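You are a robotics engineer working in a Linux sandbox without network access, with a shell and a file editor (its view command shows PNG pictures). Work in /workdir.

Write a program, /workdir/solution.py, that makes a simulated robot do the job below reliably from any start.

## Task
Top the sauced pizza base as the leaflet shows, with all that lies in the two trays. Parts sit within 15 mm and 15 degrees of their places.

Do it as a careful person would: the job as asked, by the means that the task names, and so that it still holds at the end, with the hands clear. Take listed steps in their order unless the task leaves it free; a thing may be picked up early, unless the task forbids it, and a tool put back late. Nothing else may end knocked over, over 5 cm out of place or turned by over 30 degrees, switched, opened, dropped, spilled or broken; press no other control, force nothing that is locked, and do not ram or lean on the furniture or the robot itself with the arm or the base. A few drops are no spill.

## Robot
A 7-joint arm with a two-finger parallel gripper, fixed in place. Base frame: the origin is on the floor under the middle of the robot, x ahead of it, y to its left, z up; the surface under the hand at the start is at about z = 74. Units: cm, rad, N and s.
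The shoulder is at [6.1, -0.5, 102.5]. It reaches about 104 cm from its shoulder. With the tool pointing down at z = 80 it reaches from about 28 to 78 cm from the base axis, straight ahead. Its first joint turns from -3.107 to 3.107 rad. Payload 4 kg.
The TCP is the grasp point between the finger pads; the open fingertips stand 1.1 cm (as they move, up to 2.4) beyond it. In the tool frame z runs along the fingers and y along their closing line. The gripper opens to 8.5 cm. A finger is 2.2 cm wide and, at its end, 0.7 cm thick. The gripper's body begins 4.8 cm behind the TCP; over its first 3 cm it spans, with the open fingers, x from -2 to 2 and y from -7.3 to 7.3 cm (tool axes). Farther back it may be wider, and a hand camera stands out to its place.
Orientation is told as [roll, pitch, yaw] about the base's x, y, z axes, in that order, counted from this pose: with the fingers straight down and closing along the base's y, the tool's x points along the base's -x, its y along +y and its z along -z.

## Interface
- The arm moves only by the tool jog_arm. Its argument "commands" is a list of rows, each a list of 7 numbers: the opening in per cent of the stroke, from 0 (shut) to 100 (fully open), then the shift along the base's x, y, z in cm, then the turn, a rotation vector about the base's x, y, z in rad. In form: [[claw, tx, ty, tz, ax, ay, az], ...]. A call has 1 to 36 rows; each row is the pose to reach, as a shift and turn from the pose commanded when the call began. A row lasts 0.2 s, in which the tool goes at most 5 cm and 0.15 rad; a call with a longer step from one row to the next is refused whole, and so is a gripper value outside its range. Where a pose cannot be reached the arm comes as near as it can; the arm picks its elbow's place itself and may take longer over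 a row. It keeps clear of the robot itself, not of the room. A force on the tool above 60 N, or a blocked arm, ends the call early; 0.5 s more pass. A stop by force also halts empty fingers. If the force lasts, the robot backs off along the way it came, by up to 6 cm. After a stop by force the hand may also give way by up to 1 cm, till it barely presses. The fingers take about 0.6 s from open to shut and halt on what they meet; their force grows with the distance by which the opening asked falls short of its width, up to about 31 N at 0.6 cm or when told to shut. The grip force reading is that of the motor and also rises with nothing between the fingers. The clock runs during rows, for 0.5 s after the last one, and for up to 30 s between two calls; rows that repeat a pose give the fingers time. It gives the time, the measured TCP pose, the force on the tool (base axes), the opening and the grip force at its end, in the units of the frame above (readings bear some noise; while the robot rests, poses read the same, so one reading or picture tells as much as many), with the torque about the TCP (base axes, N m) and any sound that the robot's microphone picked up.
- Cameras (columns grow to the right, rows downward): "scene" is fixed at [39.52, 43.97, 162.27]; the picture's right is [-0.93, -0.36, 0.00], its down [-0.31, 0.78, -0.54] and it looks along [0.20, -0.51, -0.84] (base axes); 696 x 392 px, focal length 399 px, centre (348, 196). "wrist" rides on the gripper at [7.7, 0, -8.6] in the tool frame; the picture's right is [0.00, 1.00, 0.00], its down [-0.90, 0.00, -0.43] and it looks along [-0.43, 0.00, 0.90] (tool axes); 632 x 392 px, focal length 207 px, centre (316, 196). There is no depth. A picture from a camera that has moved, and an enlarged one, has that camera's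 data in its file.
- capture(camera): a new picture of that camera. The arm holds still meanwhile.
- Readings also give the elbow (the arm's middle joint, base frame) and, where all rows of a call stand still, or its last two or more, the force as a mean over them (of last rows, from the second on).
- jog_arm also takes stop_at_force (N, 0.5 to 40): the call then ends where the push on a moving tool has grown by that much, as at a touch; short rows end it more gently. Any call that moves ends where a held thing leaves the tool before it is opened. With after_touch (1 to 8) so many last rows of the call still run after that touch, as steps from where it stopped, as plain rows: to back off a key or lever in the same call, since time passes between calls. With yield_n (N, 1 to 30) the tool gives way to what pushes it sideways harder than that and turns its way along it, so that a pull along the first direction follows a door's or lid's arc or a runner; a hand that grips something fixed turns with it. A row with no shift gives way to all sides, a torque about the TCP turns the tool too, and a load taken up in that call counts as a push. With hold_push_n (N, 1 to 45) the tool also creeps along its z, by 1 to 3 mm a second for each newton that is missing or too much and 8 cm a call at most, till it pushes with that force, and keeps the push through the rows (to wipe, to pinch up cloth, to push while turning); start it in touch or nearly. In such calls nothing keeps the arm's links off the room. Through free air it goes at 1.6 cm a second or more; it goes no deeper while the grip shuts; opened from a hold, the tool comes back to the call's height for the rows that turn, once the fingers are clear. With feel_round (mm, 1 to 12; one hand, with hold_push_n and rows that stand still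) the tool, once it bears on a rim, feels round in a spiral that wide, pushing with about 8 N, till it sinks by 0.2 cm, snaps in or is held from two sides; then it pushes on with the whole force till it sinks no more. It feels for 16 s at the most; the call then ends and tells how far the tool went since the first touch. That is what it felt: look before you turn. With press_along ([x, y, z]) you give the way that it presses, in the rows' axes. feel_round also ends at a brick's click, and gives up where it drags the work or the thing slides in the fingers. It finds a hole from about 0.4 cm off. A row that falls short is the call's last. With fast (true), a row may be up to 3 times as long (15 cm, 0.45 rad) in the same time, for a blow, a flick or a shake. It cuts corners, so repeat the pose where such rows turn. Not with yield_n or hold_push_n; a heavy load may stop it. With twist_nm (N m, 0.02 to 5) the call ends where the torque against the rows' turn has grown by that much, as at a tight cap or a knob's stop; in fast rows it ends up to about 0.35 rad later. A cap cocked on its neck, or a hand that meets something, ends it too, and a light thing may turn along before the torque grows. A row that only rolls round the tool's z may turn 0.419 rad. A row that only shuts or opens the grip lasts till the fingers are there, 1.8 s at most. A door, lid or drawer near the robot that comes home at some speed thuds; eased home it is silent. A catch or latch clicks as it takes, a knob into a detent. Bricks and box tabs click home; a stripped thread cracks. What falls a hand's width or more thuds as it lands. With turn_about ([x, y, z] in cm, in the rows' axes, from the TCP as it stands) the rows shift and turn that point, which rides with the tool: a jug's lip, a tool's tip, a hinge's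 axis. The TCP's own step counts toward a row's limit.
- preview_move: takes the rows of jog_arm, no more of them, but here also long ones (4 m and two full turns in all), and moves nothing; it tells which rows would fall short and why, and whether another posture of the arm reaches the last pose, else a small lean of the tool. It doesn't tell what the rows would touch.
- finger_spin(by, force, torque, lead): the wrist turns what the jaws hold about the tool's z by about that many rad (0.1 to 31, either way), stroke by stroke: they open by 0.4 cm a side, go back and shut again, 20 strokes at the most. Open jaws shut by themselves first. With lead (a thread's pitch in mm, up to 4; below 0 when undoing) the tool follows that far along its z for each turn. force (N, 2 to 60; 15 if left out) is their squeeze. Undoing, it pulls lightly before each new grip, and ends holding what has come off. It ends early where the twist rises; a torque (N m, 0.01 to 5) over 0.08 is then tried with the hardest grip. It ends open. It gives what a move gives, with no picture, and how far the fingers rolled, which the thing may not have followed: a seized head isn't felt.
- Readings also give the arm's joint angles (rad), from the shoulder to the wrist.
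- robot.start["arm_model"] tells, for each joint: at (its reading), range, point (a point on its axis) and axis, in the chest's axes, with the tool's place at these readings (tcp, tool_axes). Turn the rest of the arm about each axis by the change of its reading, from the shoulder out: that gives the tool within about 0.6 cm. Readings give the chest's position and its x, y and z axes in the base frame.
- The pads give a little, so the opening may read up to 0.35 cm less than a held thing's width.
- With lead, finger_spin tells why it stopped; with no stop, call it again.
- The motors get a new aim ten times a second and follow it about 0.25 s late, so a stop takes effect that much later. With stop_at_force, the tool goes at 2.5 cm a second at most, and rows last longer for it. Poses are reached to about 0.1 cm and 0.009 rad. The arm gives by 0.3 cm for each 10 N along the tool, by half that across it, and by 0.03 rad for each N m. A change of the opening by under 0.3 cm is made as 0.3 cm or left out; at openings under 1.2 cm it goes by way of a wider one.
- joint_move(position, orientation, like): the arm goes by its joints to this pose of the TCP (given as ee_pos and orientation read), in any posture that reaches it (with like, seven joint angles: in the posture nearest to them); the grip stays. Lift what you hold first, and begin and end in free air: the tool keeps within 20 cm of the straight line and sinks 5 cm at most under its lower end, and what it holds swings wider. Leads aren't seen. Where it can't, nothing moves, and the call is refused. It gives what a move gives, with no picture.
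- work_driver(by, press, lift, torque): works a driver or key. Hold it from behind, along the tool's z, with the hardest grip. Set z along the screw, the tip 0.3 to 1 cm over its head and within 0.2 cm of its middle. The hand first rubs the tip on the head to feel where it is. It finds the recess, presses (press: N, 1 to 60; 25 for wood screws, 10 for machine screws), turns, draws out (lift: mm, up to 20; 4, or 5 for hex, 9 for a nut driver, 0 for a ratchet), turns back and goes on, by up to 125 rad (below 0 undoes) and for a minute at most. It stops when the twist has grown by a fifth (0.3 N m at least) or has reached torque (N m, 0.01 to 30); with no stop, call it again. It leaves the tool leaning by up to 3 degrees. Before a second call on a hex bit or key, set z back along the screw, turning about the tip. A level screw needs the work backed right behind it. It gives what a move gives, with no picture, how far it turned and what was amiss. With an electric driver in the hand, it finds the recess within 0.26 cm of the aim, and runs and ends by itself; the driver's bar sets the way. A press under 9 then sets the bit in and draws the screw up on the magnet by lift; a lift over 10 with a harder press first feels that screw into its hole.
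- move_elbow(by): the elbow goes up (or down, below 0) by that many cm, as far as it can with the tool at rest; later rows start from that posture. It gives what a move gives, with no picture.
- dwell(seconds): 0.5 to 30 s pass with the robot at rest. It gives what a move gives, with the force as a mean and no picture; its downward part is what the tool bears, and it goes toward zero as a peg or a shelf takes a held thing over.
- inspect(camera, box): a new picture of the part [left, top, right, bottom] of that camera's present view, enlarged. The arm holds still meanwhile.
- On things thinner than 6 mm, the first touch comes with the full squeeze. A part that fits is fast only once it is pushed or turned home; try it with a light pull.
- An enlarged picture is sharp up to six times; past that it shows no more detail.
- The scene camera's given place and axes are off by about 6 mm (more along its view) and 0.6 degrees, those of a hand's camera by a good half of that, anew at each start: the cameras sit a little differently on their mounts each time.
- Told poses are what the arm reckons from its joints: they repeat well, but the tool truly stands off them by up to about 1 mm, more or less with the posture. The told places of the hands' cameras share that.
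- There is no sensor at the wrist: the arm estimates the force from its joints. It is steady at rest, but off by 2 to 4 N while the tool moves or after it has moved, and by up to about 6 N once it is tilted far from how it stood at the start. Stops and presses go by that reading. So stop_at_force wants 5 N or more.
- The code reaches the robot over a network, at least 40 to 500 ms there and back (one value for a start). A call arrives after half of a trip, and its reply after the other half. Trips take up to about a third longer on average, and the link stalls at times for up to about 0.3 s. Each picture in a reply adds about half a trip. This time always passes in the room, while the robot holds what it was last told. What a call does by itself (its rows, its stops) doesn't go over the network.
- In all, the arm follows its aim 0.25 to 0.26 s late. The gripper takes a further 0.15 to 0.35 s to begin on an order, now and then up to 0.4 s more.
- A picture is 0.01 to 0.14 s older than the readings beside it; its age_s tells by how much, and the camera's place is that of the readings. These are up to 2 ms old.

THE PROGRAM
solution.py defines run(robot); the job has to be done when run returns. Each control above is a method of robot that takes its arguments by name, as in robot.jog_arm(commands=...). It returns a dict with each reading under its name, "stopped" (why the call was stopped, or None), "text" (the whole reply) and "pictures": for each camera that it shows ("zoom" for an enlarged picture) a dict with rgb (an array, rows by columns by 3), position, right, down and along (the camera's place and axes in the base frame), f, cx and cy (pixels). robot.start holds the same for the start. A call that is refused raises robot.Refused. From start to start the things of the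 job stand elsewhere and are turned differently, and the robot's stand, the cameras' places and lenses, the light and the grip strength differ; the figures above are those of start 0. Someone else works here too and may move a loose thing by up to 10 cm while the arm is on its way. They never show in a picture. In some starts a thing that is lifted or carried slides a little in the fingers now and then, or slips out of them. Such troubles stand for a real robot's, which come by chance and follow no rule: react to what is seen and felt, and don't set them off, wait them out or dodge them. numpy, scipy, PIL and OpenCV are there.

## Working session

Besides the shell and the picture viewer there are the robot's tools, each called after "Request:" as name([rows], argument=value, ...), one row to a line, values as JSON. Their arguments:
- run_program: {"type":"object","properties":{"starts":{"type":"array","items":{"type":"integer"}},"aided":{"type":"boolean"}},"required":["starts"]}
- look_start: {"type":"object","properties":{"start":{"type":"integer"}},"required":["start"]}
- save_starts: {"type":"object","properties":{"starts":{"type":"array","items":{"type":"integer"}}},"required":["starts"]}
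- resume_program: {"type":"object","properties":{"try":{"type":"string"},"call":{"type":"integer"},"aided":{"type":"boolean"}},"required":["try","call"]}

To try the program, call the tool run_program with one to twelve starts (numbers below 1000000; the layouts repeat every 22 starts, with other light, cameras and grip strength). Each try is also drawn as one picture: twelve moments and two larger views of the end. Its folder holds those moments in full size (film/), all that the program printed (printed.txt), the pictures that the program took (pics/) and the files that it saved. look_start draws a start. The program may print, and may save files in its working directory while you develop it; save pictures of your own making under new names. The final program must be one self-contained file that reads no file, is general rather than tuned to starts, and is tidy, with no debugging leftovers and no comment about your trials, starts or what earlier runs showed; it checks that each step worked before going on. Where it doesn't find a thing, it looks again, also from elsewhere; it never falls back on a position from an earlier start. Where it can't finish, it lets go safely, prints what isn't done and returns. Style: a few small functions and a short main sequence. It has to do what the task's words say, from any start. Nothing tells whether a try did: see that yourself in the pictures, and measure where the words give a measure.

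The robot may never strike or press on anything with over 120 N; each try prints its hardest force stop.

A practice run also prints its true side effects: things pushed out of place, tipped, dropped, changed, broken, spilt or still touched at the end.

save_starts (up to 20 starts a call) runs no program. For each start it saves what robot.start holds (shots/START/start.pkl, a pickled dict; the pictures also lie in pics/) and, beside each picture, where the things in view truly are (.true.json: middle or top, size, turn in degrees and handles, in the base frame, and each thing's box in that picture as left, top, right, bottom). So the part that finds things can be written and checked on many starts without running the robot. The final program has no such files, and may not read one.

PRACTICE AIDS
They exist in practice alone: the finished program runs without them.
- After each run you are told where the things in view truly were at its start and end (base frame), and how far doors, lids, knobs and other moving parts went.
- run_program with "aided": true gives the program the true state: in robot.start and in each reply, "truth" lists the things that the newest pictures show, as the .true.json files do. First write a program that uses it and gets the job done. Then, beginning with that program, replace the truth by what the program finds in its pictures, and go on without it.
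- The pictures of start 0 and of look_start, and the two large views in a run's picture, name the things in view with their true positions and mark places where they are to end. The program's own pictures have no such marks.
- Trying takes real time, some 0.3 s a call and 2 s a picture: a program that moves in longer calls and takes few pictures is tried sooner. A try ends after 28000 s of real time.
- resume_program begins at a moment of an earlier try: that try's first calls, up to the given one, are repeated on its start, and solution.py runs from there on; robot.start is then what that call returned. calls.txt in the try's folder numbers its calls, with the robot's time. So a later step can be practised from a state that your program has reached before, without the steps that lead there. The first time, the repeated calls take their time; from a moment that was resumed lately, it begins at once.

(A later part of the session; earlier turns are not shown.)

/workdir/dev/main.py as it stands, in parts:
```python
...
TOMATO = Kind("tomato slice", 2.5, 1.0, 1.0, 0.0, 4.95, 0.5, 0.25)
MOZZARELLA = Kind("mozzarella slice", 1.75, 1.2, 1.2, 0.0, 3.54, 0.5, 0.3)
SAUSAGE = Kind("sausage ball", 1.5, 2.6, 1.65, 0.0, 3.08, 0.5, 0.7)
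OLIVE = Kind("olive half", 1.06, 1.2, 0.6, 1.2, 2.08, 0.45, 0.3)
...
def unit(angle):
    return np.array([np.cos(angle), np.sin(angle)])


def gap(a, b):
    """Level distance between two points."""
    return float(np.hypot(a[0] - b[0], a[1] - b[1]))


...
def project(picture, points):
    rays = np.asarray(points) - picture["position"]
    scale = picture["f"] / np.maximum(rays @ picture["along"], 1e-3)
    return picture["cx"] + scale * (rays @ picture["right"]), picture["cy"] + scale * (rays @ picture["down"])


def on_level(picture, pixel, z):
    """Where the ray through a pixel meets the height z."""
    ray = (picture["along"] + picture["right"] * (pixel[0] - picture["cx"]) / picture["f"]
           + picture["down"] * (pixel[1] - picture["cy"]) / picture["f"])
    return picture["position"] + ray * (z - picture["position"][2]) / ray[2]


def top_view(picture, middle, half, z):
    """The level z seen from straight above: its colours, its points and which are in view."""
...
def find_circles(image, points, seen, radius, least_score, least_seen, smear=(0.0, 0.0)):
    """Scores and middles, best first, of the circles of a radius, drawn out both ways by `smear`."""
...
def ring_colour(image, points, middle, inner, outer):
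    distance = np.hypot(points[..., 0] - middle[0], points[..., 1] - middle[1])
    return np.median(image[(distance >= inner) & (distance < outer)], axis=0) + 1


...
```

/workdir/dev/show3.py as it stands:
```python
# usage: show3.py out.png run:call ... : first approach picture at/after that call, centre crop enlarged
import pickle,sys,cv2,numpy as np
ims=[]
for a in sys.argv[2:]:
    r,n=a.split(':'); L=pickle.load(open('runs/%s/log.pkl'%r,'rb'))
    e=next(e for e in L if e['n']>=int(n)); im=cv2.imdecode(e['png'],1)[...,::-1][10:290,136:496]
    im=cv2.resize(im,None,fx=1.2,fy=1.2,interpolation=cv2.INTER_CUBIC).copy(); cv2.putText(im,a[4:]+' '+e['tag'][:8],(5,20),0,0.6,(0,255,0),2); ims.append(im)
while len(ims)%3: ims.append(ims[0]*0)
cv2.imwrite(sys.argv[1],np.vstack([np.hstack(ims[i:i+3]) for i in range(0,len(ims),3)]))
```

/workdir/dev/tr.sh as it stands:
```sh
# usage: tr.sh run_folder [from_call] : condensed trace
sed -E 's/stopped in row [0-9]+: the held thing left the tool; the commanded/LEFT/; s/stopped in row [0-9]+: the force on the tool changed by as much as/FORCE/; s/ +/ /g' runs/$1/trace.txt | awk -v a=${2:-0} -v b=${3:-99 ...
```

Request:
run_program(starts=[16,17,18,19,22,23,25,26,27,31,32,33], aided=true)

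```text
start 16: the program ran to its end; ended at 832 s after 483 calls; force stops 0; side effects: none; picture: runs/032_start16/film.png
truly, at the start (base frame, cm): thick tomato slice middle [49.6, 23.2, 76.3], turned -90.0 degrees; thick tomato slice middle [49.6, 31.8, 76.3], turned -67.0 degrees; thick tomato slice middle [58.0, 23.2, 76.3], turned -44.0 degrees; thick tomato slice middle [58.0, 31.8, 76.3], turned -21.0 degrees; thick tomato slice middle [66.4, 23.2, 76.3], turned 2.0 degrees; mozzarella slice middle [50.0, -19.1, 76.4], turned -90.0 degrees; mozzarella slice middle [50.0, -25.5, 76.4], turned -90.0 degrees; mozzarella slice middle [50.0, -31.9, 76.4], turned -90.0 degrees; mozzarella slice middle [58.0, -19.1, 76.4], turned -90.0 degrees; mozzarella slice middle [58.0, -25.5, 76.4], turned -90.0 degrees; sausage ball middle [58.0, -31.9, 77.1], turned -90.0 degrees; sausage ball middle [66.0, -19.1, 77.1], turned -20.0 degrees; sausage ball middle [66.0, -25.5, 77.1], turned 50.0 degrees; sausage ball middle [66.0, -31.9, 77.1], turned 120.0 degrees; olive half middle [66.4, 31.8, 76.4], turned -90.0 degrees; sauced pizza base middle [58.0, 1.0, 76.5], turned -90.0 degrees
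truly, at the end (base frame, cm): thick tomato slice middle [50.9, 1.1, 77.0], turned -128.0 degrees; thick tomato slice middle [58.1, 8.2, 77.0], turned -28.0 degrees; thick tomato slice middle [58.0, -6.2, 77.0], turned 7.0 degrees; thick tomato slice middle [65.3, 1.1, 77.0], turned -71.0 degrees; thick tomato slice middle [58.1, 1.1, 77.0], turned 5.0 degrees; mozzarella slice middle [58.2, 1.2, 78.1], turned 7.0 degrees; mozzarella slice middle [65.4, 1.0, 78.1], turned -61.0 degrees; mozzarella slice middle [58.1, -6.3, 78.1], turned -140.0 degrees; mozzarella slice middle [58.2, 8.2, 78.1], turned -126.0 degrees; mozzarella slice middle [51.0, 1.1, 78.1], turned -64.0 degrees; sausage ball middle [63.8, -4.4, 77.8], turned -13.0 degrees; sausage ball middle [63.9, 6.6, 77.8], turned -113.0 degrees; sausage ball middle [52.6, 6.9, 77.8], turned 118.0 degrees; sausage ball middle [52.5, -4.6, 77.8], turned 92.0 degrees; olive half middle [58.1, 1.1, 79.3], turned 176.0 degrees; sauced pizza base middle [58.0, 1.0, 76.5], turned -90.0 degrees
The pizza is topped.

start 17: the program ran to its end; ended at 834 s after 502 calls; force stops 0; side effects: none; picture: runs/032_start17/film.png
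truly, at the start (base frame, cm): thick tomato slice middle [49.6, 28.2, 76.3], turned -90.0 degrees; thick tomato slice middle [49.6, 36.8, 76.3], turned -67.0 degrees; thick tomato slice middle [58.0, 28.2, 76.3], turned -44.0 degrees; thick tomato slice middle [58.0, 36.8, 76.3], turned -21.0 degrees; thick tomato slice middle [66.4, 28.2, 76.3], turned 2.0 degrees; mozzarella slice middle [50.0, -14.1, 76.4], turned -90.0 degrees; mozzarella slice middle [50.0, -20.5, 76.4], turned -90.0 degrees; mozzarella slice middle [50.0, -26.9, 76.4], turned -90.0 degrees; mozzarella slice middle [58.0, -14.1, 76.4], turned -90.0 degrees; mozzarella slice middle [58.0, -20.5, 76.4], turned -90.0 degrees; sausage ball middle [58.0, -26.9, 77.1], turned -90.0 degrees; sausage ball middle [66.0, -14.1, 77.1], turned -20.0 degrees; sausage ball middle [66.0, -20.5, 77.1], turned 50.0 degrees; sausage ball middle [66.0, -26.9, 77.1], turned 120.0 degrees; olive half middle [66.4, 36.8, 76.4], turned -90.0 degrees; sauced pizza base middle [58.0, 6.0, 76.5], turned -90.0 degrees
truly, at the end (base frame, cm): thick tomato slice middle [50.9, 6.0, 77.0], turned -133.0 degrees; thick tomato slice middle [58.2, 13.2, 77.0], turned -42.0 degrees; thick tomato slice middle [58.0, -1.4, 77.0], turned -18.0 degrees; thick tomato slice middle [65.3, 6.1, 77.0], turned -117.0 degrees; thick tomato slice middle [58.2, 6.0, 77.0], turned 7.0 degrees; mozzarella slice middle [58.2, 6.1, 78.1], turned 7.0 degrees; mozzarella slice middle [65.3, 6.0, 78.1], turned -65.0 degrees; mozzarella slice middle [58.2, -1.1, 78.1], turned -144.0 degrees; mozzarella slice middle [58.2, 13.1, 78.1], turned -81.0 degrees; mozzarella slice middle [51.0, 6.0, 78.1], turned -69.0 degrees; sausage ball middle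 [52.5, 0.3, 77.8], turned -106.0 degrees; sausage ball middle [63.7, 11.8, 77.8], turned -107.0 degrees; sausage ball middle [52.5, 11.6, 77.8], turned 63.0 degrees; sausage ball middle [63.9, 0.4, 77.8], turned -159.0 degrees; olive half middle [58.1, 6.1, 79.3], turned -159.0 degrees; sauced pizza base middle [58.0, 6.0, 76.5], turned -90.0 degrees
The pizza is topped.

start 18: the program ran to its end; ended at 807 s after 524 calls; force stops 0; side effects: none; picture: runs/032_start18/film.png
truly, at the start (base frame, cm): thick tomato slice middle [54.6, 23.2, 76.3], turned -90.0 degrees; thick tomato slice middle [54.6, 31.8, 76.3], turned -67.0 degrees; thick tomato slice middle [63.0, 23.2, 76.3], turned -44.0 degrees; thick tomato slice middle [63.0, 31.8, 76.3], turned -21.0 degrees; thick tomato slice middle [71.4, 23.2, 76.3], turned 2.0 degrees; mozzarella slice middle [55.0, -19.1, 76.4], turned -90.0 degrees; mozzarella slice middle [55.0, -25.5, 76.4], turned -90.0 degrees; mozzarella slice middle [55.0, -31.9, 76.4], turned -90.0 degrees; mozzarella slice middle [63.0, -19.1, 76.4], turned -90.0 degrees; mozzarella slice middle [63.0, -25.5, 76.4], turned -90.0 degrees; sausage ball middle [63.0, -31.9, 77.1], turned -90.0 degrees; sausage ball middle [71.0, -19.1, 77.1], turned -20.0 degrees; sausage ball middle [71.0, -25.5, 77.1], turned 50.0 degrees; sausage ball middle [71.0, -31.9, 77.1], turned 120.0 degrees; olive half middle [71.4, 31.8, 76.4], turned -90.0 degrees; topping tray middle [63.0, 27.5, 76.0], turned -90.0 degrees
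truly, at the end (base frame, cm): thick tomato slice middle [55.9, 1.0, 77.0], turned -106.0 degrees; thick tomato slice middle [63.1, 8.3, 77.0], turned -30.0 degrees; thick tomato slice middle [63.6, -6.3, 77.0], turned -16.0 degrees; thick tomato slice middle [70.3, 1.0, 77.0], turned -56.0 degrees; thick tomato slice middle [63.1, 1.0, 77.0], turned -22.0 degrees; mozzarella slice middle [63.1, 1.1, 78.1], turned 5.0 degrees; mozzarella slice middle [70.4, 1.0, 78.1], turned -63.0 degrees; mozzarella slice middle [63.2, -6.3, 78.1], turned 178.0 degrees; mozzarella slice middle [63.1, 8.2, 78.1], turned -122.0 degrees; mozzarella slice middle [56.0, 1.0, 78.1], turned -66.0 degrees; sausage ball middle [68.8, -4.6, 77.8], turned -81.0 degrees; sausage ball middle [68.9, 6.6, 77.8], turned -104.0 degrees; sausage ball middle [57.5, 6.8, 77.8], turned 56.0 degrees; sausage ball middle [57.5, -4.7, 77.8], turned 95.0 degrees; olive half middle [63.2, 1.0, 79.3], turned -153.0 degrees; sauced pizza base middle [63.0, 1.0, 76.5], turned -90.0 degrees
The pizza is topped.

start 19: the program ran to its end; ended at 783 s after 519 calls; force stops 0; side effects: none; picture: runs/032_start19/film.png
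truly, at the start (base frame, cm): thick tomato slice middle [54.6, 23.2, 76.3], turned -90.0 degrees; thick tomato slice middle [54.6, 31.8, 76.3], turned -67.0 degrees; thick tomato slice middle [63.0, 23.2, 76.3], turned -44.0 degrees; thick tomato slice middle [63.0, 31.8, 76.3], turned -21.0 degrees; thick tomato slice middle [71.4, 23.2, 76.3], turned 2.0 degrees; mozzarella slice middle [55.0, -19.1, 76.4], turned -90.0 degrees; mozzarella slice middle [55.0, -25.5, 76.4], turned -90.0 degrees; mozzarella slice middle [55.0, -31.9, 76.4], turned -90.0 degrees; mozzarella slice middle [63.0, -19.1, 76.4], turned -90.0 degrees; mozzarella slice middle [63.0, -25.5, 76.4], turned -90.0 degrees; sausage ball middle [63.0, -31.9, 77.1], turned -90.0 degrees; sausage ball middle [71.0, -19.1, 77.1], turned -20.0 degrees; sausage ball middle [71.0, -25.5, 77.1], turned 50.0 degrees; sausage ball middle [71.0, -31.9, 77.1], turned 120.0 degrees; olive half middle [71.4, 31.8, 76.4], turned -90.0 degrees; topping tray middle [63.0, -25.5, 76.0], turned -90.0 degrees
truly, at the end (base frame, cm): thick tomato slice middle [55.9, 0.9, 77.0], turned -136.0 degrees; thick tomato slice middle [63.1, 8.2, 77.0], turned -45.0 degrees; thick tomato slice middle [62.8, -6.2, 77.0], turned -7.0 degrees; thick tomato slice middle [70.2, 1.0, 77.0], turned -116.0 degrees; thick tomato slice middle [63.0, 0.9, 77.0], turned -48.0 degrees; mozzarella slice middle [63.1, 1.0, 78.1], turned 6.0 degrees; mozzarella slice middle [70.3, 1.0, 78.1], turned -63.0 degrees; mozzarella slice middle [62.9, -6.2, 78.1], turned -142.0 degrees; mozzarella slice middle [63.0, 8.2, 78.1], turned -127.0 degrees; mozzarella slice middle [55.9, 1.0, 78.1], turned -61.0 degrees; sausage ball middle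 [57.5, -4.8, 77.8], turned -65.0 degrees; sausage ball middle [68.9, 6.5, 77.8], turned -95.0 degrees; sausage ball middle [57.5, 6.7, 77.8], turned 86.0 degrees; sausage ball middle [68.8, -4.6, 77.8], turned -150.0 degrees; olive half middle [63.0, 0.9, 79.3], turned -125.0 degrees; sauced pizza base middle [63.0, 1.0, 76.5], turned -90.0 degrees
The pizza is topped.

start 22: the program ran to its end; ended at 980 s after 516 calls; force stops 0; side effects: none; picture: runs/032_start22/film.png
truly, at the start (base frame, cm): thick tomato slice middle [54.6, 18.2, 76.3], turned -90.0 degrees; thick tomato slice middle [54.6, 26.8, 76.3], turned -67.0 degrees; thick tomato slice middle [63.0, 18.2, 76.3], turned -44.0 degrees; thick tomato slice middle [63.0, 26.8, 76.3], turned -21.0 degrees; thick tomato slice middle [71.4, 18.2, 76.3], turned 2.0 degrees; mozzarella slice middle [55.0, -24.1, 76.4], turned -90.0 degrees; mozzarella slice middle [55.0, -30.5, 76.4], turned -90.0 degrees; mozzarella slice middle [55.0, -36.9, 76.4], turned -90.0 degrees; mozzarella slice middle [63.0, -24.1, 76.4], turned -90.0 degrees; mozzarella slice middle [63.0, -30.5, 76.4], turned -90.0 degrees; sausage ball middle [63.0, -36.9, 77.1], turned -90.0 degrees; sausage ball middle [71.0, -24.1, 77.1], turned -20.0 degrees; sausage ball middle [71.0, -30.5, 77.1], turned 50.0 degrees; sausage ball middle [71.0, -36.9, 77.1], turned 120.0 degrees; olive half middle [71.4, 26.8, 76.4], turned -90.0 degrees; sauced pizza base middle [63.0, -4.0, 76.5], turned -90.0 degrees
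truly, at the end (base frame, cm): thick tomato slice middle [56.1, -4.0, 77.0], turned -156.0 degrees; thick tomato slice middle [63.3, 3.2, 77.0], turned -22.0 degrees; thick tomato slice middle [63.2, -11.2, 77.0], turned 3.0 degrees; thick tomato slice middle [70.4, -4.1, 77.0], turned -52.0 degrees; thick tomato slice middle [63.2, -4.0, 77.0], turned 6.0 degrees; mozzarella slice middle [63.3, -4.0, 78.1], turned -4.0 degrees; mozzarella slice middle [70.3, -4.1, 78.1], turned -60.0 degrees; mozzarella slice middle [63.2, -11.2, 78.1], turned -144.0 degrees; mozzarella slice middle [63.3, 3.2, 78.1], turned -122.0 degrees; mozzarella slice middle [56.0, -4.0, 78.1], turned -63.0 degrees; sausage ball middle [57.6, -9.6, 77.8], turned -102.0 degrees; sausage ball middle [68.9, 1.6, 77.8], turned -45.0 degrees; sausage ball middle [57.6, 1.6, 77.8], turned 114.0 degrees; sausage ball middle [68.8, -9.7, 77.8], turned 169.0 degrees; olive half middle [63.2, -4.0, 79.3], turned -158.0 degrees; sauced pizza base middle [63.0, -4.0, 76.5], turned -90.0 degrees
The pizza is topped.

start 23: the program ran to its end; ended at 900 s after 534 calls; force stops 0; side effects: none; picture: runs/032_start23/film.png
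truly, at the start (base frame, cm): thick tomato slice middle [49.6, 33.2, 76.3], turned -90.0 degrees; thick tomato slice middle [49.6, 41.8, 76.3], turned -67.0 degrees; thick tomato slice middle [58.0, 33.2, 76.3], turned -44.0 degrees; thick tomato slice middle [58.0, 41.8, 76.3], turned -21.0 degrees; thick tomato slice middle [66.4, 33.2, 76.3], turned 2.0 degrees; mozzarella slice middle [50.0, -9.1, 76.4], turned -90.0 degrees; mozzarella slice middle [50.0, -15.5, 76.4], turned -90.0 degrees; mozzarella slice middle [50.0, -21.9, 76.4], turned -90.0 degrees; mozzarella slice middle [58.0, -9.1, 76.4], turned -90.0 degrees; mozzarella slice middle [58.0, -15.5, 76.4], turned -90.0 degrees; sausage ball middle [58.0, -21.9, 77.1], turned -90.0 degrees; sausage ball middle [66.0, -9.1, 77.1], turned -20.0 degrees; sausage ball middle [66.0, -15.5, 77.1], turned 50.0 degrees; sausage ball middle [66.0, -21.9, 77.1], turned 120.0 degrees; olive half middle [66.4, 41.8, 76.4], turned -90.0 degrees; topping tray middle [58.0, 37.5, 76.0], turned -90.0 degrees
truly, at the end (base frame, cm): thick tomato slice middle [50.8, 11.1, 77.0], turned -134.0 degrees; thick tomato slice middle [58.0, 18.1, 77.0], turned -57.0 degrees; thick tomato slice middle [58.0, 4.0, 77.0], turned -13.0 degrees; thick tomato slice middle [65.0, 11.1, 77.0], turned -99.0 degrees; thick tomato slice middle [58.0, 11.2, 77.0], turned 2.0 degrees; mozzarella slice middle [58.2, 11.2, 78.1], turned 1.0 degrees; mozzarella slice middle [65.4, 11.1, 78.1], turned -71.0 degrees; mozzarella slice middle [58.0, 3.8, 78.1], turned -94.0 degrees; mozzarella slice middle [58.0, 18.2, 78.1], turned -70.0 degrees; mozzarella slice middle [51.0, 11.2, 78.1], turned -67.0 degrees; sausage ball middle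 [52.6, 5.4, 77.8], turned -106.0 degrees; sausage ball middle [63.6, 16.9, 77.8], turned -99.0 degrees; sausage ball middle [52.4, 16.9, 77.8], turned 91.0 degrees; sausage ball middle [63.9, 5.7, 77.8], turned -129.0 degrees; olive half middle [57.9, 11.2, 79.3], turned -135.0 degrees; sauced pizza base middle [58.0, 11.0, 76.5], turned -90.0 degrees
The pizza is topped.

start 25: the program ran to its end; ended at 636 s after 379 calls; force stops 0; side effects: none; picture: runs/032_start25/film.png
truly, at the start (base frame, cm): thick tomato slice middle [49.6, 38.2, 76.3], turned -90.0 degrees; thick tomato slice middle [49.6, 46.8, 76.3], turned -67.0 degrees; thick tomato slice middle [58.0, 38.2, 76.3], turned -44.0 degrees; thick tomato slice middle [58.0, 46.8, 76.3], turned -21.0 degrees; thick tomato slice middle [66.4, 38.2, 76.3], turned 2.0 degrees; mozzarella slice middle [50.0, -4.1, 76.4], turned -90.0 degrees; mozzarella slice middle [50.0, -10.5, 76.4], turned -90.0 degrees; mozzarella slice middle [50.0, -16.9, 76.4], turned -90.0 degrees; mozzarella slice middle [58.0, -4.1, 76.4], turned -90.0 degrees; mozzarella slice middle [58.0, -10.5, 76.4], turned -90.0 degrees; sausage ball middle [58.0, -16.9, 77.1], turned -90.0 degrees; sausage ball middle [66.0, -4.1, 77.1], turned -20.0 degrees; sausage ball middle [66.0, -10.5, 77.1], turned 50.0 degrees; sausage ball middle [66.0, -16.9, 77.1], turned 120.0 degrees; olive half middle [66.4, 46.8, 76.4], turned -90.0 degrees; topping tray middle [58.0, 42.5, 76.0], turned -90.0 degrees
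truly, at the end (base frame, cm): thick tomato slice middle [50.8, 16.0, 77.0], turned -133.0 degrees; thick tomato slice middle [58.1, 23.2, 77.0], turned -25.0 degrees; thick tomato slice middle [58.1, 8.9, 77.0], turned -36.0 degrees; thick tomato slice middle [65.3, 16.0, 77.0], turned -88.0 degrees; thick tomato slice middle [58.0, 16.1, 77.0], turned 15.0 degrees; mozzarella slice middle [58.2, 23.2, 78.1], turned -120.0 degrees; mozzarella slice middle [50.0, -10.5, 76.4], turned -90.0 degrees; mozzarella slice middle [50.0, -16.9, 76.4], turned -90.0 degrees; mozzarella slice middle [58.0, 16.0, 78.1], turned -96.0 degrees; mozzarella slice middle [50.8, 16.3, 78.1], turned -80.0 degrees; sausage ball middle [58.0, -16.9, 77.1], turned -90.0 degrees; sausage ball middle [66.0, -4.1, 77.1], turned -20.0 degrees; sausage ball middle [66.0, -10.5, 77.1], turned 50.0 degrees; sausage ball middle [66.0, -16.9, 77.1], turned 120.0 degrees; olive half middle [66.4, 46.8, 76.4], turned -90.0 degrees; topping tray middle [58.0, -10.5, 76.0], turned -90.0 degrees
Not done: 2 x mozzarella slice not in place.
Not done: 4 x sausage ball not in place.
Not done: 1 x olive half not in place.

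start 26: the program ran to its end; ended at 822 s after 532 calls; force stops 0; side effects: none; picture: runs/032_start26/film.png
truly, at the start (base frame, cm): thick tomato slice middle [54.6, 18.2, 76.3], turned -90.0 degrees; thick tomato slice middle [54.6, 26.8, 76.3], turned -67.0 degrees; thick tomato slice middle [63.0, 18.2, 76.3], turned -44.0 degrees; thick tomato slice middle [63.0, 26.8, 76.3], turned -21.0 degrees; thick tomato slice middle [71.4, 18.2, 76.3], turned 2.0 degrees; mozzarella slice middle [55.0, -24.1, 76.4], turned -90.0 degrees; mozzarella slice middle [55.0, -30.5, 76.4], turned -90.0 degrees; mozzarella slice middle [55.0, -36.9, 76.4], turned -90.0 degrees; mozzarella slice middle [63.0, -24.1, 76.4], turned -90.0 degrees; mozzarella slice middle [63.0, -30.5, 76.4], turned -90.0 degrees; sausage ball middle [63.0, -36.9, 77.1], turned -90.0 degrees; sausage ball middle [71.0, -24.1, 77.1], turned -20.0 degrees; sausage ball middle [71.0, -30.5, 77.1], turned 50.0 degrees; sausage ball middle [71.0, -36.9, 77.1], turned 120.0 degrees; olive half middle [71.4, 26.8, 76.4], turned -90.0 degrees; sauced pizza base middle [63.0, -4.0, 76.5], turned -90.0 degrees
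truly, at the end (base frame, cm): thick tomato slice middle [56.0, -4.1, 77.0], turned -130.0 degrees; thick tomato slice middle [63.0, 3.3, 77.0], turned -16.0 degrees; thick tomato slice middle [62.8, -11.8, 77.0], turned 4.0 degrees; thick tomato slice middle [70.4, -3.9, 77.0], turned -50.0 degrees; thick tomato slice middle [63.1, -4.0, 77.0], turned -18.0 degrees; mozzarella slice middle [63.1, -4.1, 78.1], turned 2.0 degrees; mozzarella slice middle [70.4, -3.9, 78.1], turned -57.0 degrees; mozzarella slice middle [63.2, -11.3, 78.1], turned -142.0 degrees; mozzarella slice middle [63.1, 3.1, 78.1], turned -121.0 degrees; mozzarella slice middle [56.0, -4.2, 78.1], turned -61.0 degrees; sausage ball middle [69.0, -9.5, 77.8], turned -10.0 degrees; sausage ball middle [68.8, 1.6, 77.8], turned -108.0 degrees; sausage ball middle [57.5, 1.7, 77.8], turned 75.0 degrees; sausage ball middle [57.5, -9.7, 77.8], turned 106.0 degrees; olive half middle [63.3, -4.0, 79.3], turned -160.0 degrees; sauced pizza base middle [63.0, -4.0, 76.5], turned -90.0 degrees
The pizza is topped.

start 27: the program ran to its end; ended at 840 s after 488 calls; force stops 0; side effects: none; picture: runs/032_start27/film.png
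truly, at the start (base frame, cm): thick tomato slice middle [49.6, 33.2, 76.3], turned -90.0 degrees; thick tomato slice middle [49.6, 41.8, 76.3], turned -67.0 degrees; thick tomato slice middle [58.0, 33.2, 76.3], turned -44.0 degrees; thick tomato slice middle [58.0, 41.8, 76.3], turned -21.0 degrees; thick tomato slice middle [66.4, 33.2, 76.3], turned 2.0 degrees; mozzarella slice middle [50.0, -9.1, 76.4], turned -90.0 degrees; mozzarella slice middle [50.0, -15.5, 76.4], turned -90.0 degrees; mozzarella slice middle [50.0, -21.9, 76.4], turned -90.0 degrees; mozzarella slice middle [58.0, -9.1, 76.4], turned -90.0 degrees; mozzarella slice middle [58.0, -15.5, 76.4], turned -90.0 degrees; sausage ball middle [58.0, -21.9, 77.1], turned -90.0 degrees; sausage ball middle [66.0, -9.1, 77.1], turned -20.0 degrees; sausage ball middle [66.0, -15.5, 77.1], turned 50.0 degrees; sausage ball middle [66.0, -21.9, 77.1], turned 120.0 degrees; olive half middle [66.4, 41.8, 76.4], turned -90.0 degrees; topping tray middle [58.0, 37.5, 76.0], turned -90.0 degrees
truly, at the end (base frame, cm): thick tomato slice middle [50.9, 10.9, 77.0], turned -158.0 degrees; thick tomato slice middle [58.0, 18.2, 77.0], turned -46.0 degrees; thick tomato slice middle [58.1, 4.1, 77.0], turned -12.0 degrees; thick tomato slice middle [65.4, 11.0, 77.0], turned -77.0 degrees; thick tomato slice middle [58.1, 11.1, 77.0], turned 13.0 degrees; mozzarella slice middle [58.1, 11.0, 78.1], turned -104.0 degrees; mozzarella slice middle [65.3, 11.1, 78.1], turned -71.0 degrees; mozzarella slice middle [58.1, 3.6, 78.1], turned -153.0 degrees; mozzarella slice middle [58.0, 18.3, 78.1], turned -45.0 degrees; mozzarella slice middle [51.0, 11.0, 78.1], turned -73.0 degrees; sausage ball middle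 [52.6, 5.2, 77.8], turned -100.0 degrees; sausage ball middle [63.8, 16.6, 77.8], turned -105.0 degrees; sausage ball middle [52.6, 16.7, 77.8], turned 69.0 degrees; sausage ball middle [63.8, 5.4, 77.8], turned -175.0 degrees; olive half middle [58.3, 11.0, 79.3], turned -135.0 degrees; sauced pizza base middle [58.0, 11.0, 76.5], turned -90.0 degrees
The pizza is topped.

start 31: the program ran to its end; ended at 716 s after 468 calls; force stops 0; side effects: none; picture: runs/032_start31/film.png
truly, at the start (base frame, cm): thick tomato slice middle [49.6, 33.2, 76.3], turned -90.0 degrees; thick tomato slice middle [49.6, 41.8, 76.3], turned -67.0 degrees; thick tomato slice middle [58.0, 33.2, 76.3], turned -44.0 degrees; thick tomato slice middle [58.0, 41.8, 76.3], turned -21.0 degrees; thick tomato slice middle [66.4, 33.2, 76.3], turned 2.0 degrees; mozzarella slice middle [50.0, -9.1, 76.4], turned -90.0 degrees; mozzarella slice middle [50.0, -15.5, 76.4], turned -90.0 degrees; mozzarella slice middle [50.0, -21.9, 76.4], turned -90.0 degrees; mozzarella slice middle [58.0, -9.1, 76.4], turned -90.0 degrees; mozzarella slice middle [58.0, -15.5, 76.4], turned -90.0 degrees; sausage ball middle [58.0, -21.9, 77.1], turned -90.0 degrees; sausage ball middle [66.0, -9.1, 77.1], turned -20.0 degrees; sausage ball middle [66.0, -15.5, 77.1], turned 50.0 degrees; sausage ball middle [66.0, -21.9, 77.1], turned 120.0 degrees; olive half middle [66.4, 41.8, 76.4], turned -90.0 degrees; topping tray middle [58.0, 37.5, 76.0], turned -90.0 degrees
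truly, at the end (base frame, cm): thick tomato slice middle [50.9, 11.1, 77.0], turned -134.0 degrees; thick tomato slice middle [58.1, 18.3, 77.0], turned -31.0 degrees; thick tomato slice middle [57.8, 4.0, 77.0], turned 12.0 degrees; thick tomato slice middle [65.2, 11.0, 77.0], turned -120.0 degrees; thick tomato slice middle [58.1, 11.1, 77.0], turned 8.0 degrees; mozzarella slice middle [58.1, 11.1, 78.1], turned -108.0 degrees; mozzarella slice middle [65.4, 11.1, 78.1], turned -71.0 degrees; mozzarella slice middle [58.1, 3.8, 78.1], turned -139.0 degrees; mozzarella slice middle [58.1, 18.4, 78.1], turned -50.0 degrees; mozzarella slice middle [51.0, 11.1, 78.1], turned -74.0 degrees; sausage ball middle [52.6, 5.3, 77.8], turned -112.0 degrees; sausage ball middle [63.8, 16.8, 77.8], turned -117.0 degrees; sausage ball middle [52.5, 16.8, 77.8], turned 73.0 degrees; sausage ball middle [63.8, 5.5, 77.8], turned 171.0 degrees; olive half middle [58.2, 11.3, 79.3], turned -147.0 degrees; sauced pizza base middle [58.0, 11.0, 76.5], turned -90.0 degrees
The pizza is topped.

start 32: the program ran to its end; ended at 878 s after 544 calls; force stops 0; side effects: none; picture: runs/032_start32/film.png
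truly, at the start (base frame, cm): thick tomato slice middle [54.6, 23.2, 76.3], turned -90.0 degrees; thick tomato slice middle [54.6, 31.8, 76.3], turned -67.0 degrees; thick tomato slice middle [63.0, 23.2, 76.3], turned -44.0 degrees; thick tomato slice middle [63.0, 31.8, 76.3], turned -21.0 degrees; thick tomato slice middle [71.4, 23.2, 76.3], turned 2.0 degrees; mozzarella slice middle [55.0, -19.1, 76.4], turned -90.0 degrees; mozzarella slice middle [55.0, -25.5, 76.4], turned -90.0 degrees; mozzarella slice middle [55.0, -31.9, 76.4], turned -90.0 degrees; mozzarella slice middle [63.0, -19.1, 76.4], turned -90.0 degrees; mozzarella slice middle [63.0, -25.5, 76.4], turned -90.0 degrees; sausage ball middle [63.0, -31.9, 77.1], turned -90.0 degrees; sausage ball middle [71.0, -19.1, 77.1], turned -20.0 degrees; sausage ball middle [71.0, -25.5, 77.1], turned 50.0 degrees; sausage ball middle [71.0, -31.9, 77.1], turned 120.0 degrees; olive half middle [71.4, 31.8, 76.4], turned -90.0 degrees; topping tray middle [63.0, 27.5, 76.0], turned -90.0 degrees
truly, at the end (base frame, cm): thick tomato slice middle [56.0, 1.1, 77.0], turned -135.0 degrees; thick tomato slice middle [63.1, 8.4, 77.0], turned -26.0 degrees; thick tomato slice middle [63.0, -6.2, 77.0], turned -11.0 degrees; thick tomato slice middle [70.3, 1.0, 77.0], turned -65.0 degrees; thick tomato slice middle [63.1, 1.1, 77.0], turned -7.0 degrees; mozzarella slice middle [63.2, 1.2, 78.1], turned 11.0 degrees; mozzarella slice middle [70.4, 1.1, 78.1], turned -63.0 degrees; mozzarella slice middle [63.1, -6.2, 78.1], turned -142.0 degrees; mozzarella slice middle [63.1, 8.1, 78.1], turned -127.0 degrees; mozzarella slice middle [56.1, 1.1, 78.1], turned -66.0 degrees; sausage ball middle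 [68.9, -4.3, 77.8], turned -15.0 degrees; sausage ball middle [68.8, 6.8, 77.8], turned -98.0 degrees; sausage ball middle [57.5, 6.8, 77.8], turned 63.0 degrees; sausage ball middle [57.6, -4.5, 77.8], turned 101.0 degrees; olive half middle [63.2, 1.1, 79.3], turned -131.0 degrees; sauced pizza base middle [63.0, 1.0, 76.5], turned -90.0 degrees
The pizza is topped.

start 33: the program ran to its end; ended at 892 s after 526 calls; force stops 0; side effects: none; picture: runs/032_start33/film.png
truly, at the start (base frame, cm): thick tomato slice middle [49.6, 28.2, 76.3], turned -90.0 degrees; thick tomato slice middle [49.6, 36.8, 76.3], turned -67.0 degrees; thick tomato slice middle [58.0, 28.2, 76.3], turned -44.0 degrees; thick tomato slice middle [58.0, 36.8, 76.3], turned -21.0 degrees; thick tomato slice middle [66.4, 28.2, 76.3], turned 2.0 degrees; mozzarella slice middle [50.0, -14.1, 76.4], turned -90.0 degrees; mozzarella slice middle [50.0, -20.5, 76.4], turned -90.0 degrees; mozzarella slice middle [50.0, -26.9, 76.4], turned -90.0 degrees; mozzarella slice middle [58.0, -14.1, 76.4], turned -90.0 degrees; mozzarella slice middle [58.0, -20.5, 76.4], turned -90.0 degrees; sausage ball middle [58.0, -26.9, 77.1], turned -90.0 degrees; sausage ball middle [66.0, -14.1, 77.1], turned -20.0 degrees; sausage ball middle [66.0, -20.5, 77.1], turned 50.0 degrees; sausage ball middle [66.0, -26.9, 77.1], turned 120.0 degrees; olive half middle [66.4, 36.8, 76.4], turned -90.0 degrees; sauced pizza base middle [58.0, 6.0, 76.5], turned -90.0 degrees
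truly, at the end (base frame, cm): thick tomato slice middle [50.9, 6.0, 77.0], turned -133.0 degrees; thick tomato slice middle [58.0, 13.3, 77.0], turned -23.0 degrees; thick tomato slice middle [58.0, -1.0, 77.0], turned -8.0 degrees; thick tomato slice middle [65.3, 6.0, 77.0], turned -57.0 degrees; thick tomato slice middle [58.1, 6.1, 77.0], turned 6.0 degrees; mozzarella slice middle [58.1, 6.1, 78.1], turned 7.0 degrees; mozzarella slice middle [65.3, 6.0, 78.1], turned -65.0 degrees; mozzarella slice middle [58.0, -1.4, 78.1], turned -63.0 degrees; mozzarella slice middle [58.1, 13.2, 78.1], turned -125.0 degrees; mozzarella slice middle [50.9, 6.1, 78.1], turned -69.0 degrees; sausage ball middle [58.0, -26.9, 77.1], turned -90.0 degrees; olive half middle [66.4, 36.8, 76.4], turned -90.0 degrees; sauced pizza base middle [58.0, 6.0, 76.5], turned -90.0 degrees; small pizza screen middle [58.0, 6.0, 75.6], turned -90.0 degrees; topping board middle [58.0, 6.0, 74.7], turned -90.0 degrees; topping tray middle [58.0, 32.5, 76.0], turned -90.0 degrees
Not done: 1 x mozzarella slice not in place.
Not done: 4 x sausage ball not in place.
Not done: 1 x olive half not in place.
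```

```bash
cd /workdir; for s in 25 33; do echo "== $s"; sh dev/tr.sh 032_start$s | tail -26; done; echo; grep -c "EMPTY" runs/032_*/trace.txt | tr '\n' ' '; grep -c "HARD" runs/032_*/trace.txt | tr '\n' ' '
```

```text
== 25
grip#117 True tom ask 4.91 w 4.95 F [0.8, 0.6, 0.4] z 78.22
is_seated#129 True tom base [58.14 16.08] true [-0.04 -0.05 -0.08] tilt 0 t=217
approach#135 tom [49.64 46.8 76.88] -> [49.58 46.88 75.88] yaw 263 lean 0 true [ 0.02 -0.08 -0.08] tilt 0
grip#140 True tom ask 4.95 w 5.04 F [1.2, 1.1, 1.2] z 78.12
holds#142 EMPTY looked 4.95 [1.1, 1.2, 0.0] true [-0.08 -0.08 -3.58] tilt 0
approach#152 tom [49.57 46.77 76.88] -> [49.48 46.88 75.88] yaw 228 lean 0 true [ 0.02 -0.08 -0.08] tilt 0
grip#157 True tom ask 4.93 w 5.01 F [0.5, 0.6, 0.6] z 78.18
holds#164 looked 5.01 [0.5, 0.2, 0.1] true [-0.07 0.02 -0.08] tilt 0
is_seated#169 True tom base [58.15 16.1 ] true [-0.07 -0.1 -0.08] tilt 0 t=281
approach#181 moz [50.06 -4.07 77.08] -> [50.07 -3.99 75.88] yaw 120 lean 0 true [-0.07 -0.11 -0.08] tilt 0
grip#198 True moz ask 3.42 w 3.45 F [0.9, 0.8, 0.9] z 78.42
is_seated#210 True moz base [58.14 16.06] true [ 0.04 -0.06 -0.08] tilt 0 t=346
approach#216 moz [58.05 -4.02 77.08] -> [57.98 -3.94 75.88] yaw 231 lean 0 true [ 0.02 -0.16 -0.08] tilt 0
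grip#229 True moz ask 3.46 w 3.48 F [0.8, 0.6, 0.5] z 78.42
is_seated#243 True moz base [58.11 16.24] true [-0.11 -0.24 -0.08] tilt 0 t=395
approach#255 moz [ 58.05 -10.37 77.08] -> [ 58.12 -10.36 75.88] yaw 169 lean 0 true [-0.12 -0.14 -0.08] tilt 0
grip#268 True moz ask 3.48 w 3.48 F [0.6, 0.5, 0.7] z 78.40
is_seated#282 True moz base [58.08 16.3 ] true [-0.08 -0.02 -0.08] tilt 0 t=455
approach#290 moz [ 65.99 -10.33 77.08] -> None yaw 170 lean 0 true [-15.99 -0.17 -1.28] tilt 0
approach#303 moz [ 65.98 -10.31 77.08] -> None yaw 136 lean 0 true [-15.98 -0.19 -1.28] tilt 0
approach#313 moz [65.89 -3.98 77.08] -> None yaw 177 lean 0 true [-15.89 -6.52 -1.28] tilt 0
approach#326 moz [ 66.01 -10.28 77.08] -> None yaw 111 lean 0 true [-16.01 -0.22 -1.28] tilt 0
approach#340 moz [65.91 -4.01 77.08] -> None yaw 122 lean 0 true [-15.91 -6.49 -1.28] tilt 0
approach#354 moz [65.95 -3.98 77.08] -> None yaw 147 lean 0 true [-15.95 -6.52 -1.28] tilt 0
approach#367 moz [ 65.99 -10.3 77.08] -> None yaw 231 lean 0 true [-15.99 -0.2 -1.28] tilt 0
approach#378 moz [65.96 -4. 77.08] -> None yaw 247 lean 0 true [-15.96 -6.5 -1.28] tilt 0
== 33
is_seated#266 True moz base [58.07 5.99] true [ 0.03 0.02 -0.04] tilt 0 t=459
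approach#272 moz [ 49.98 -27.01 77.04] -> [ 49.95 -26.83 75.84] yaw 144 lean 0 true [ 0.05 -0.07 -0.04] tilt 0
grip#283 True moz ask 3.48 w 3.47 F [0.7, 0.9, 0.8] z 78.40
is_seated#299 False moz base [58.02 5.92] true [-0.01 -0.02 -0.04] tilt 0 t=516
approach#307 moz [58.22 -1.1 79.94] -> [58.03 -1.22 77.54] yaw 254 lean 0 true [-0.03 -0.08 -0.04] tilt 0
grip#316 True moz ask 3.50 w 3.47 F [0.3, 1.2, 0.8] z 80.08
is_seated#332 False moz base [57.99 5.92] true [ 0.02 -0.12 -0.04] tilt 0 t=571
approach#340 moz [58.13 -1.11 79.94] -> [57.98 -1.23 77.54] yaw 259 lean 0 true [ 0.02 -0.17 -0.04] tilt 0
grip#349 True moz ask 3.52 w 3.47 F [0.9, 0.8, 0.6] z 80.03
is_seated#365 False moz base [58.02 5.95] true [-0.11 -0.15 -0.04] tilt 0 t=625
approach#373 moz [58.11 -1.16 79.94] -> [57.95 -1.28 77.54] yaw 259 lean 0 true [-0.05 -0.12 -0.04] tilt 0
grip#380 True moz ask 3.52 w 3.53 F [0.5, 1.1, 0.6] z 80.05
is_seated#396 False moz base [58. 5.96] true [ 0.01 -0.26 -0.04] tilt 0 t=677
approach#404 moz [58.12 -1.22 79.94] -> [57.98 -1.24 77.54] yaw 264 lean 0 true [ 0.02 -0.26 -0.04] tilt 0
grip#409 True moz ask 3.54 w 3.53 F [0.4, 1.2, 0.4] z 79.97
is_seated#425 False moz base [58. 5.93] true [-0.09 -0.13 -0.04] tilt 0 t=726
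approach#433 moz [58.11 -1.15 79.94] -> [57.96 -1.29 77.54] yaw 259 lean 0 true [-0.06 -0.11 -0.04] tilt 0
grip#450 True moz ask 3.48 w 3.53 F [1.0, 1.2, 1.4] z 79.98
is_seated#466 False moz base [58. 5.94] true [-0.09 -0.14 -0.04] tilt 0 t=790
approach#474 moz [58.09 -1.11 79.94] -> [57.96 -1.25 77.54] yaw 249 lean 0 true [-0.06 -0.15 -0.04] tilt 0
grip#481 True moz ask 3.52 w 3.53 F [1.1, 0.4, 0.4] z 80.04
holds#488 looked 3.53 [0.2, 0.3, 0.2] true [-0.09 -0.14 -0.04] tilt 0
is_seated#497 False moz base [58. 5.94] true [ 0.02 -0.14 -0.04] tilt 0 t=843
approach#505 moz [58.15 -1.1 79.94] -> [57.98 -1.23 77.54] yaw 264 lean 0 true [ 0.02 -0.17 -0.04] tilt 0
grip#510 True moz ask 3.54 w 3.53 F [0.6, 0.4, 1.1] z 79.97
is_seated#526 False moz base [58.01 5.95] true [ 0. -0.15 -0.04] tilt 0 t=892

runs/032_start16/trace.txt:0 runs/032_start17/trace.txt:0 runs/032_start18/trace.txt:2 runs/032_start19/trace.txt:0 runs/032_start22/trace.txt:1 runs/032_start23/trace.txt:0 runs/032_start25/trace.txt:1 runs/032_start26/trace.txt:1 runs/032_start27/trace.txt:2 runs/032_start31/trace.txt:0 runs/032_start32/trace.txt:1 runs/032_start33/trace.txt:0 runs/032_start16/trace.txt:1 runs/032_start17/trace.txt:0 runs/032_start18/trace.txt:0 runs/032_start19/trace.txt:0 runs/032_start22/trace.txt:0 runs/032_start23/trace.txt:0 runs/032_start25/trace.txt:0 runs/032_start26/trace.txt:0 runs/032_start27/trace.txt:0 runs/032_start31/trace.txt:0 runs/032_start32/trace.txt:0 runs/032_start33/trace.txt:0 
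```

```bash
cd /workdir; python dev/show3.py dev/t.png 032_start25:284 032_start25:287 032_start25:289 032_start33:294 032_start33:297 032_start33:299; python - <<'EOF'
import pickle,cv2,numpy as np,sys
sys.path.insert(0,'dev'); from main import *
np.set_printoptions(precision=2,suppress=True)
def show(run,a,b,at,foot):
    L=pickle.load(open('runs/%s/log.pkl'%run,'rb'))
    for e in L:
        if not a<=e['n']<=b: continue
        p={**e['pic'],'rgb':cv2.imdecode(e['png'],1)}
        k=MOZZARELLA; im,pts,seen=top_view(p,at,5,foot+k.outline); sl=pts.mean((0,1))-p['position']
        print(e['n'],e['tag'],e['ee'])
        for s,c in find_circles(im,pts,seen,k.radius,0.3,0.85)[:2]:
            print('    %.2f'%s,c,[ring_colour(im,pts,c,a*k.radius,b*k.radius).round() for a,b in ((0,.8),(.8,.95),(1.1,1.35))])
show('032_start25',283,290,[66,-10.4],75.88)
show('032_start33',293,303,[58,-1.2],77.54)
EOF
```

```text
284 look_down/find_loose [54.23 16.15 95.88]
    0.63 [ 66.17 -10.87  77.08] [array([166., 110.,  78.], dtype=float32), array([124.,  97.,  67.], dtype=float32), array([144., 142., 143.], dtype=float32)]
    0.44 [ 65.94 -15.38  77.08] [array([74., 71., 71.], dtype=float32), array([123., 121., 123.], dtype=float32), array([142., 141., 142.], dtype=float32)]
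286 look_down/find_loose [54.31 40.15 97.88]
288 look_down/find_loose [54.14 -7.85 97.88]
    0.75 [ 65.99 -10.32  77.08] [array([163., 106.,  75.], dtype=float32), array([156., 135., 130.], dtype=float32), array([191., 193., 197.], dtype=float32)]
290 approach/g [59.58 -9.25 84.68]
    0.73 [ 66.09 -10.33  77.08] [array([141.,  91.,  62.], dtype=float32), array([123., 107., 103.], dtype=float32), array([173., 173., 176.], dtype=float32)]
    0.31 [65.67 -5.44 77.08] [array([79., 78., 77.], dtype=float32), array([101., 100.,  99.], dtype=float32), array([116., 115., 115.], dtype=float32)]
295 look_down/is_seated [54.07  5.99 95.84]
    0.82 [57.99 -1.47 78.74] [array([216., 224., 238.], dtype=float32), array([220., 224., 232.], dtype=float32), array([199., 169., 161.], dtype=float32)]
297 look_down/is_seated [55.72  2.72 89.84]
    0.93 [58.   -1.31 78.74] [array([231., 241., 254.], dtype=float32), array([233., 240., 249.], dtype=float32), array([194., 126., 111.], dtype=float32)]
    0.33 [54.51 -0.62 78.74] [array([188.,  81.,  61.], dtype=float32), array([181.,  84.,  67.], dtype=float32), array([206., 108.,  94.], dtype=float32)]
299 look_down/is_seated [55.67  9.3  92.84]
    0.89 [57.91 -1.44 78.74] [array([227., 236., 250.], dtype=float32), array([228., 236., 246.], dtype=float32), array([197., 128., 118.], dtype=float32)]
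301 look_down/find_loose [54.09  6.08 95.84]
    0.77 [57.98 -1.47 78.74] [array([244., 255., 270.], dtype=float32), array([244., 255., 264.], dtype=float32), array([231., 203., 191.], dtype=float32)]
303 approach/g [51.72 -1.02 84.64]
    0.95 [57.94 -1.34 78.74] [array([241., 247., 250.], dtype=float32), array([241., 247., 247.], dtype=float32), array([203.,  84.,  61.], dtype=float32)]
    0.35 [54.39 -1.48 78.74] [array([178.,  64.,  42.], dtype=float32), array([173.,  65.,  46.], dtype=float32), array([192., 105.,  94.], dtype=float32)]
```

View /workdir/dev/t.png

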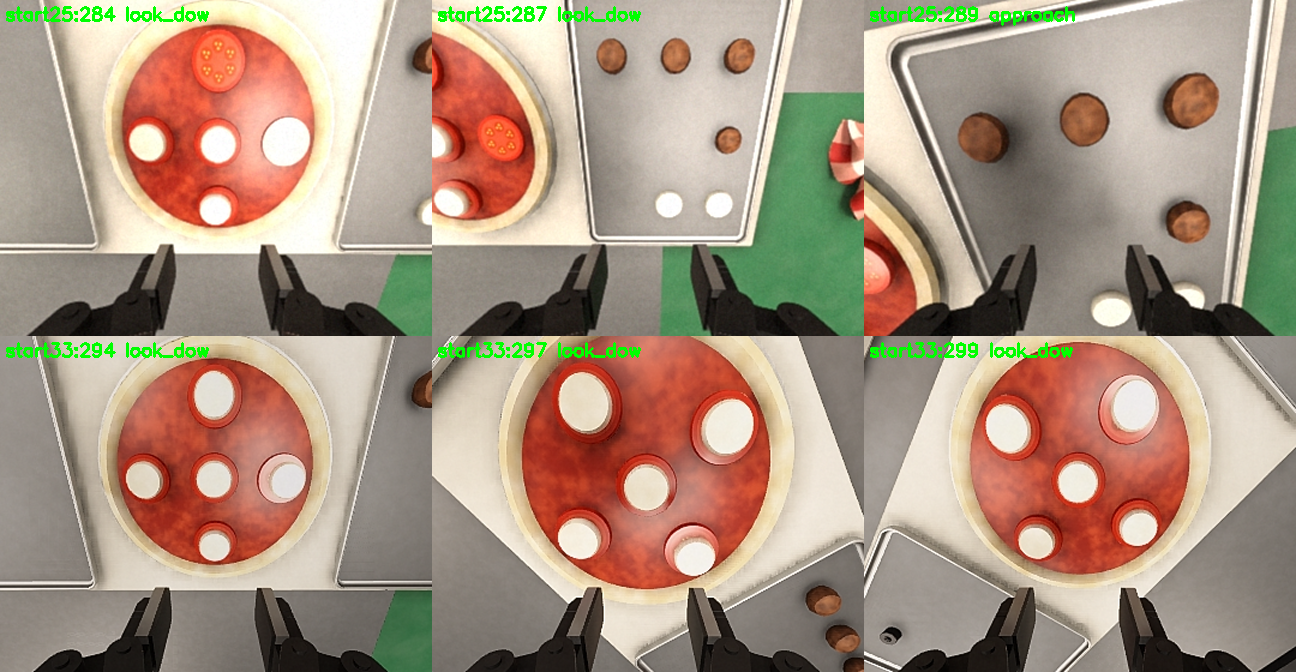

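```bash
cd /workdir; nproc; free -g | head -2; ls -d runs/*/log.pkl | wc -l; cat > dev/mkset.py <<'EOF'
# builds dev/set.pkl: circle candidates of all kinds in all logged pictures, labelled by the truth
import pickle,cv2,numpy as np,sys,glob,os
from multiprocessing import Pool
sys.path.insert(0,'dev'); from main import *
cv2.setNumThreads(1)
K=[TOMATO,MOZZARELLA,SAUSAGE,OLIVE]
def kind_of(t): return next((k for k in K if k.name in t['name']),None)
def do(f):
    out=f.replace('log.pkl','cands.pkl')
    if os.path.exists(out): return pickle.load(open(out,'rb'))
    L=pickle.load(open(f,'rb')); R=[]
    base=next((t['centre'] for e in L for t in (e['truth'] or []) if 'pizza base' in t['name']),None)
    if base is None: return []
    base=np.array(base[:2])
    for i,e in enumerate(L):
        if not e['truth'] or i<6 or 'tool' not in e['pic']: continue
        p={**e['pic'],'rgb':cv2.imdecode(e['png'],1)}
        T=[(kind_of(t),t) for t in e['truth'] if kind_of(t)]
        high=e['ee'][2]>88; mid=e['ee'][:2]-4*unit(e['ang'][2]) if high else e['ee'][:2]-2*unit(e['ang'][2])
        jobs=[(75.8,mid,34 if high else 11)]
        if gap(base,mid)<(30 if high else 14): jobs+=[(z,base,12) for z in (76.5,77.5,78.7)]
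        for z,m,half in jobs:
            for k in K:
                im,pts,seen=top_view(p,m,half+1.5*k.radius,z+k.outline)
                sl=pts.mean((0,1))-p['position']; smear=k.wall/2*sl[:2]/sl[2]
                for s,c in find_circles(im,pts,seen,k.radius,0.42,0.85,smear):
                    if abs(c[0]-base[0])>16 or abs(c[1]-base[1])>42 or gap(c,m)>half: continue
                    if (z==75.8)!=(gap(c,base)>12.1): continue
                    lab=[]
                    for kk,t in T:
                        foot=t['centre'][2]-kk.height/2
                        lab.append((gap(on_level(p,project(p,c),foot+kk.outline),t['centre']),kk.name[:3],foot-z,t['tilt']))
                    ci,cj=[int(round((c[a]-pts[0,0,a])*10)) for a in (0,1)]; n=int(k.radius*14)
                    pad=np.pad(im,((n,n),(n,n),(0,0)),mode='edge')[ci:ci+2*n+1,cj:cj+2*n+1]
                    R.append(dict(run=f.split('/')[1],n=e['n'] if 'n' in e else i,i=i,tag=e['tag'],kind=k.name[:3],z=z,score=float(s),at=c,high=high,
                                  lab=sorted(l for l in lab if l[0]<4.5),patch=np.uint8(np.clip(pad*0.8,0,255)),cam=p['position']))
    pickle.dump(R,open(out,'wb')); return R
if __name__=='__main__':
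    F=sorted(f for f in glob.glob('runs/*/log.pkl') if f[5:8]>='029' or f[5:8] in('013',))
    with Pool(os.cpu_count()) as P: R=sum(P.map(do,F,1),[])
    print(len(F),len(R))
EOF
time python dev/mkset.py
```

```text
2
               total        used        free      shared  buff/cache   available
Mem:               3           0           3           0           0           3
36
Still running in the background as job /tmp/bash_jobs.1000/4a28af5c2b29 (pid 5361).
```

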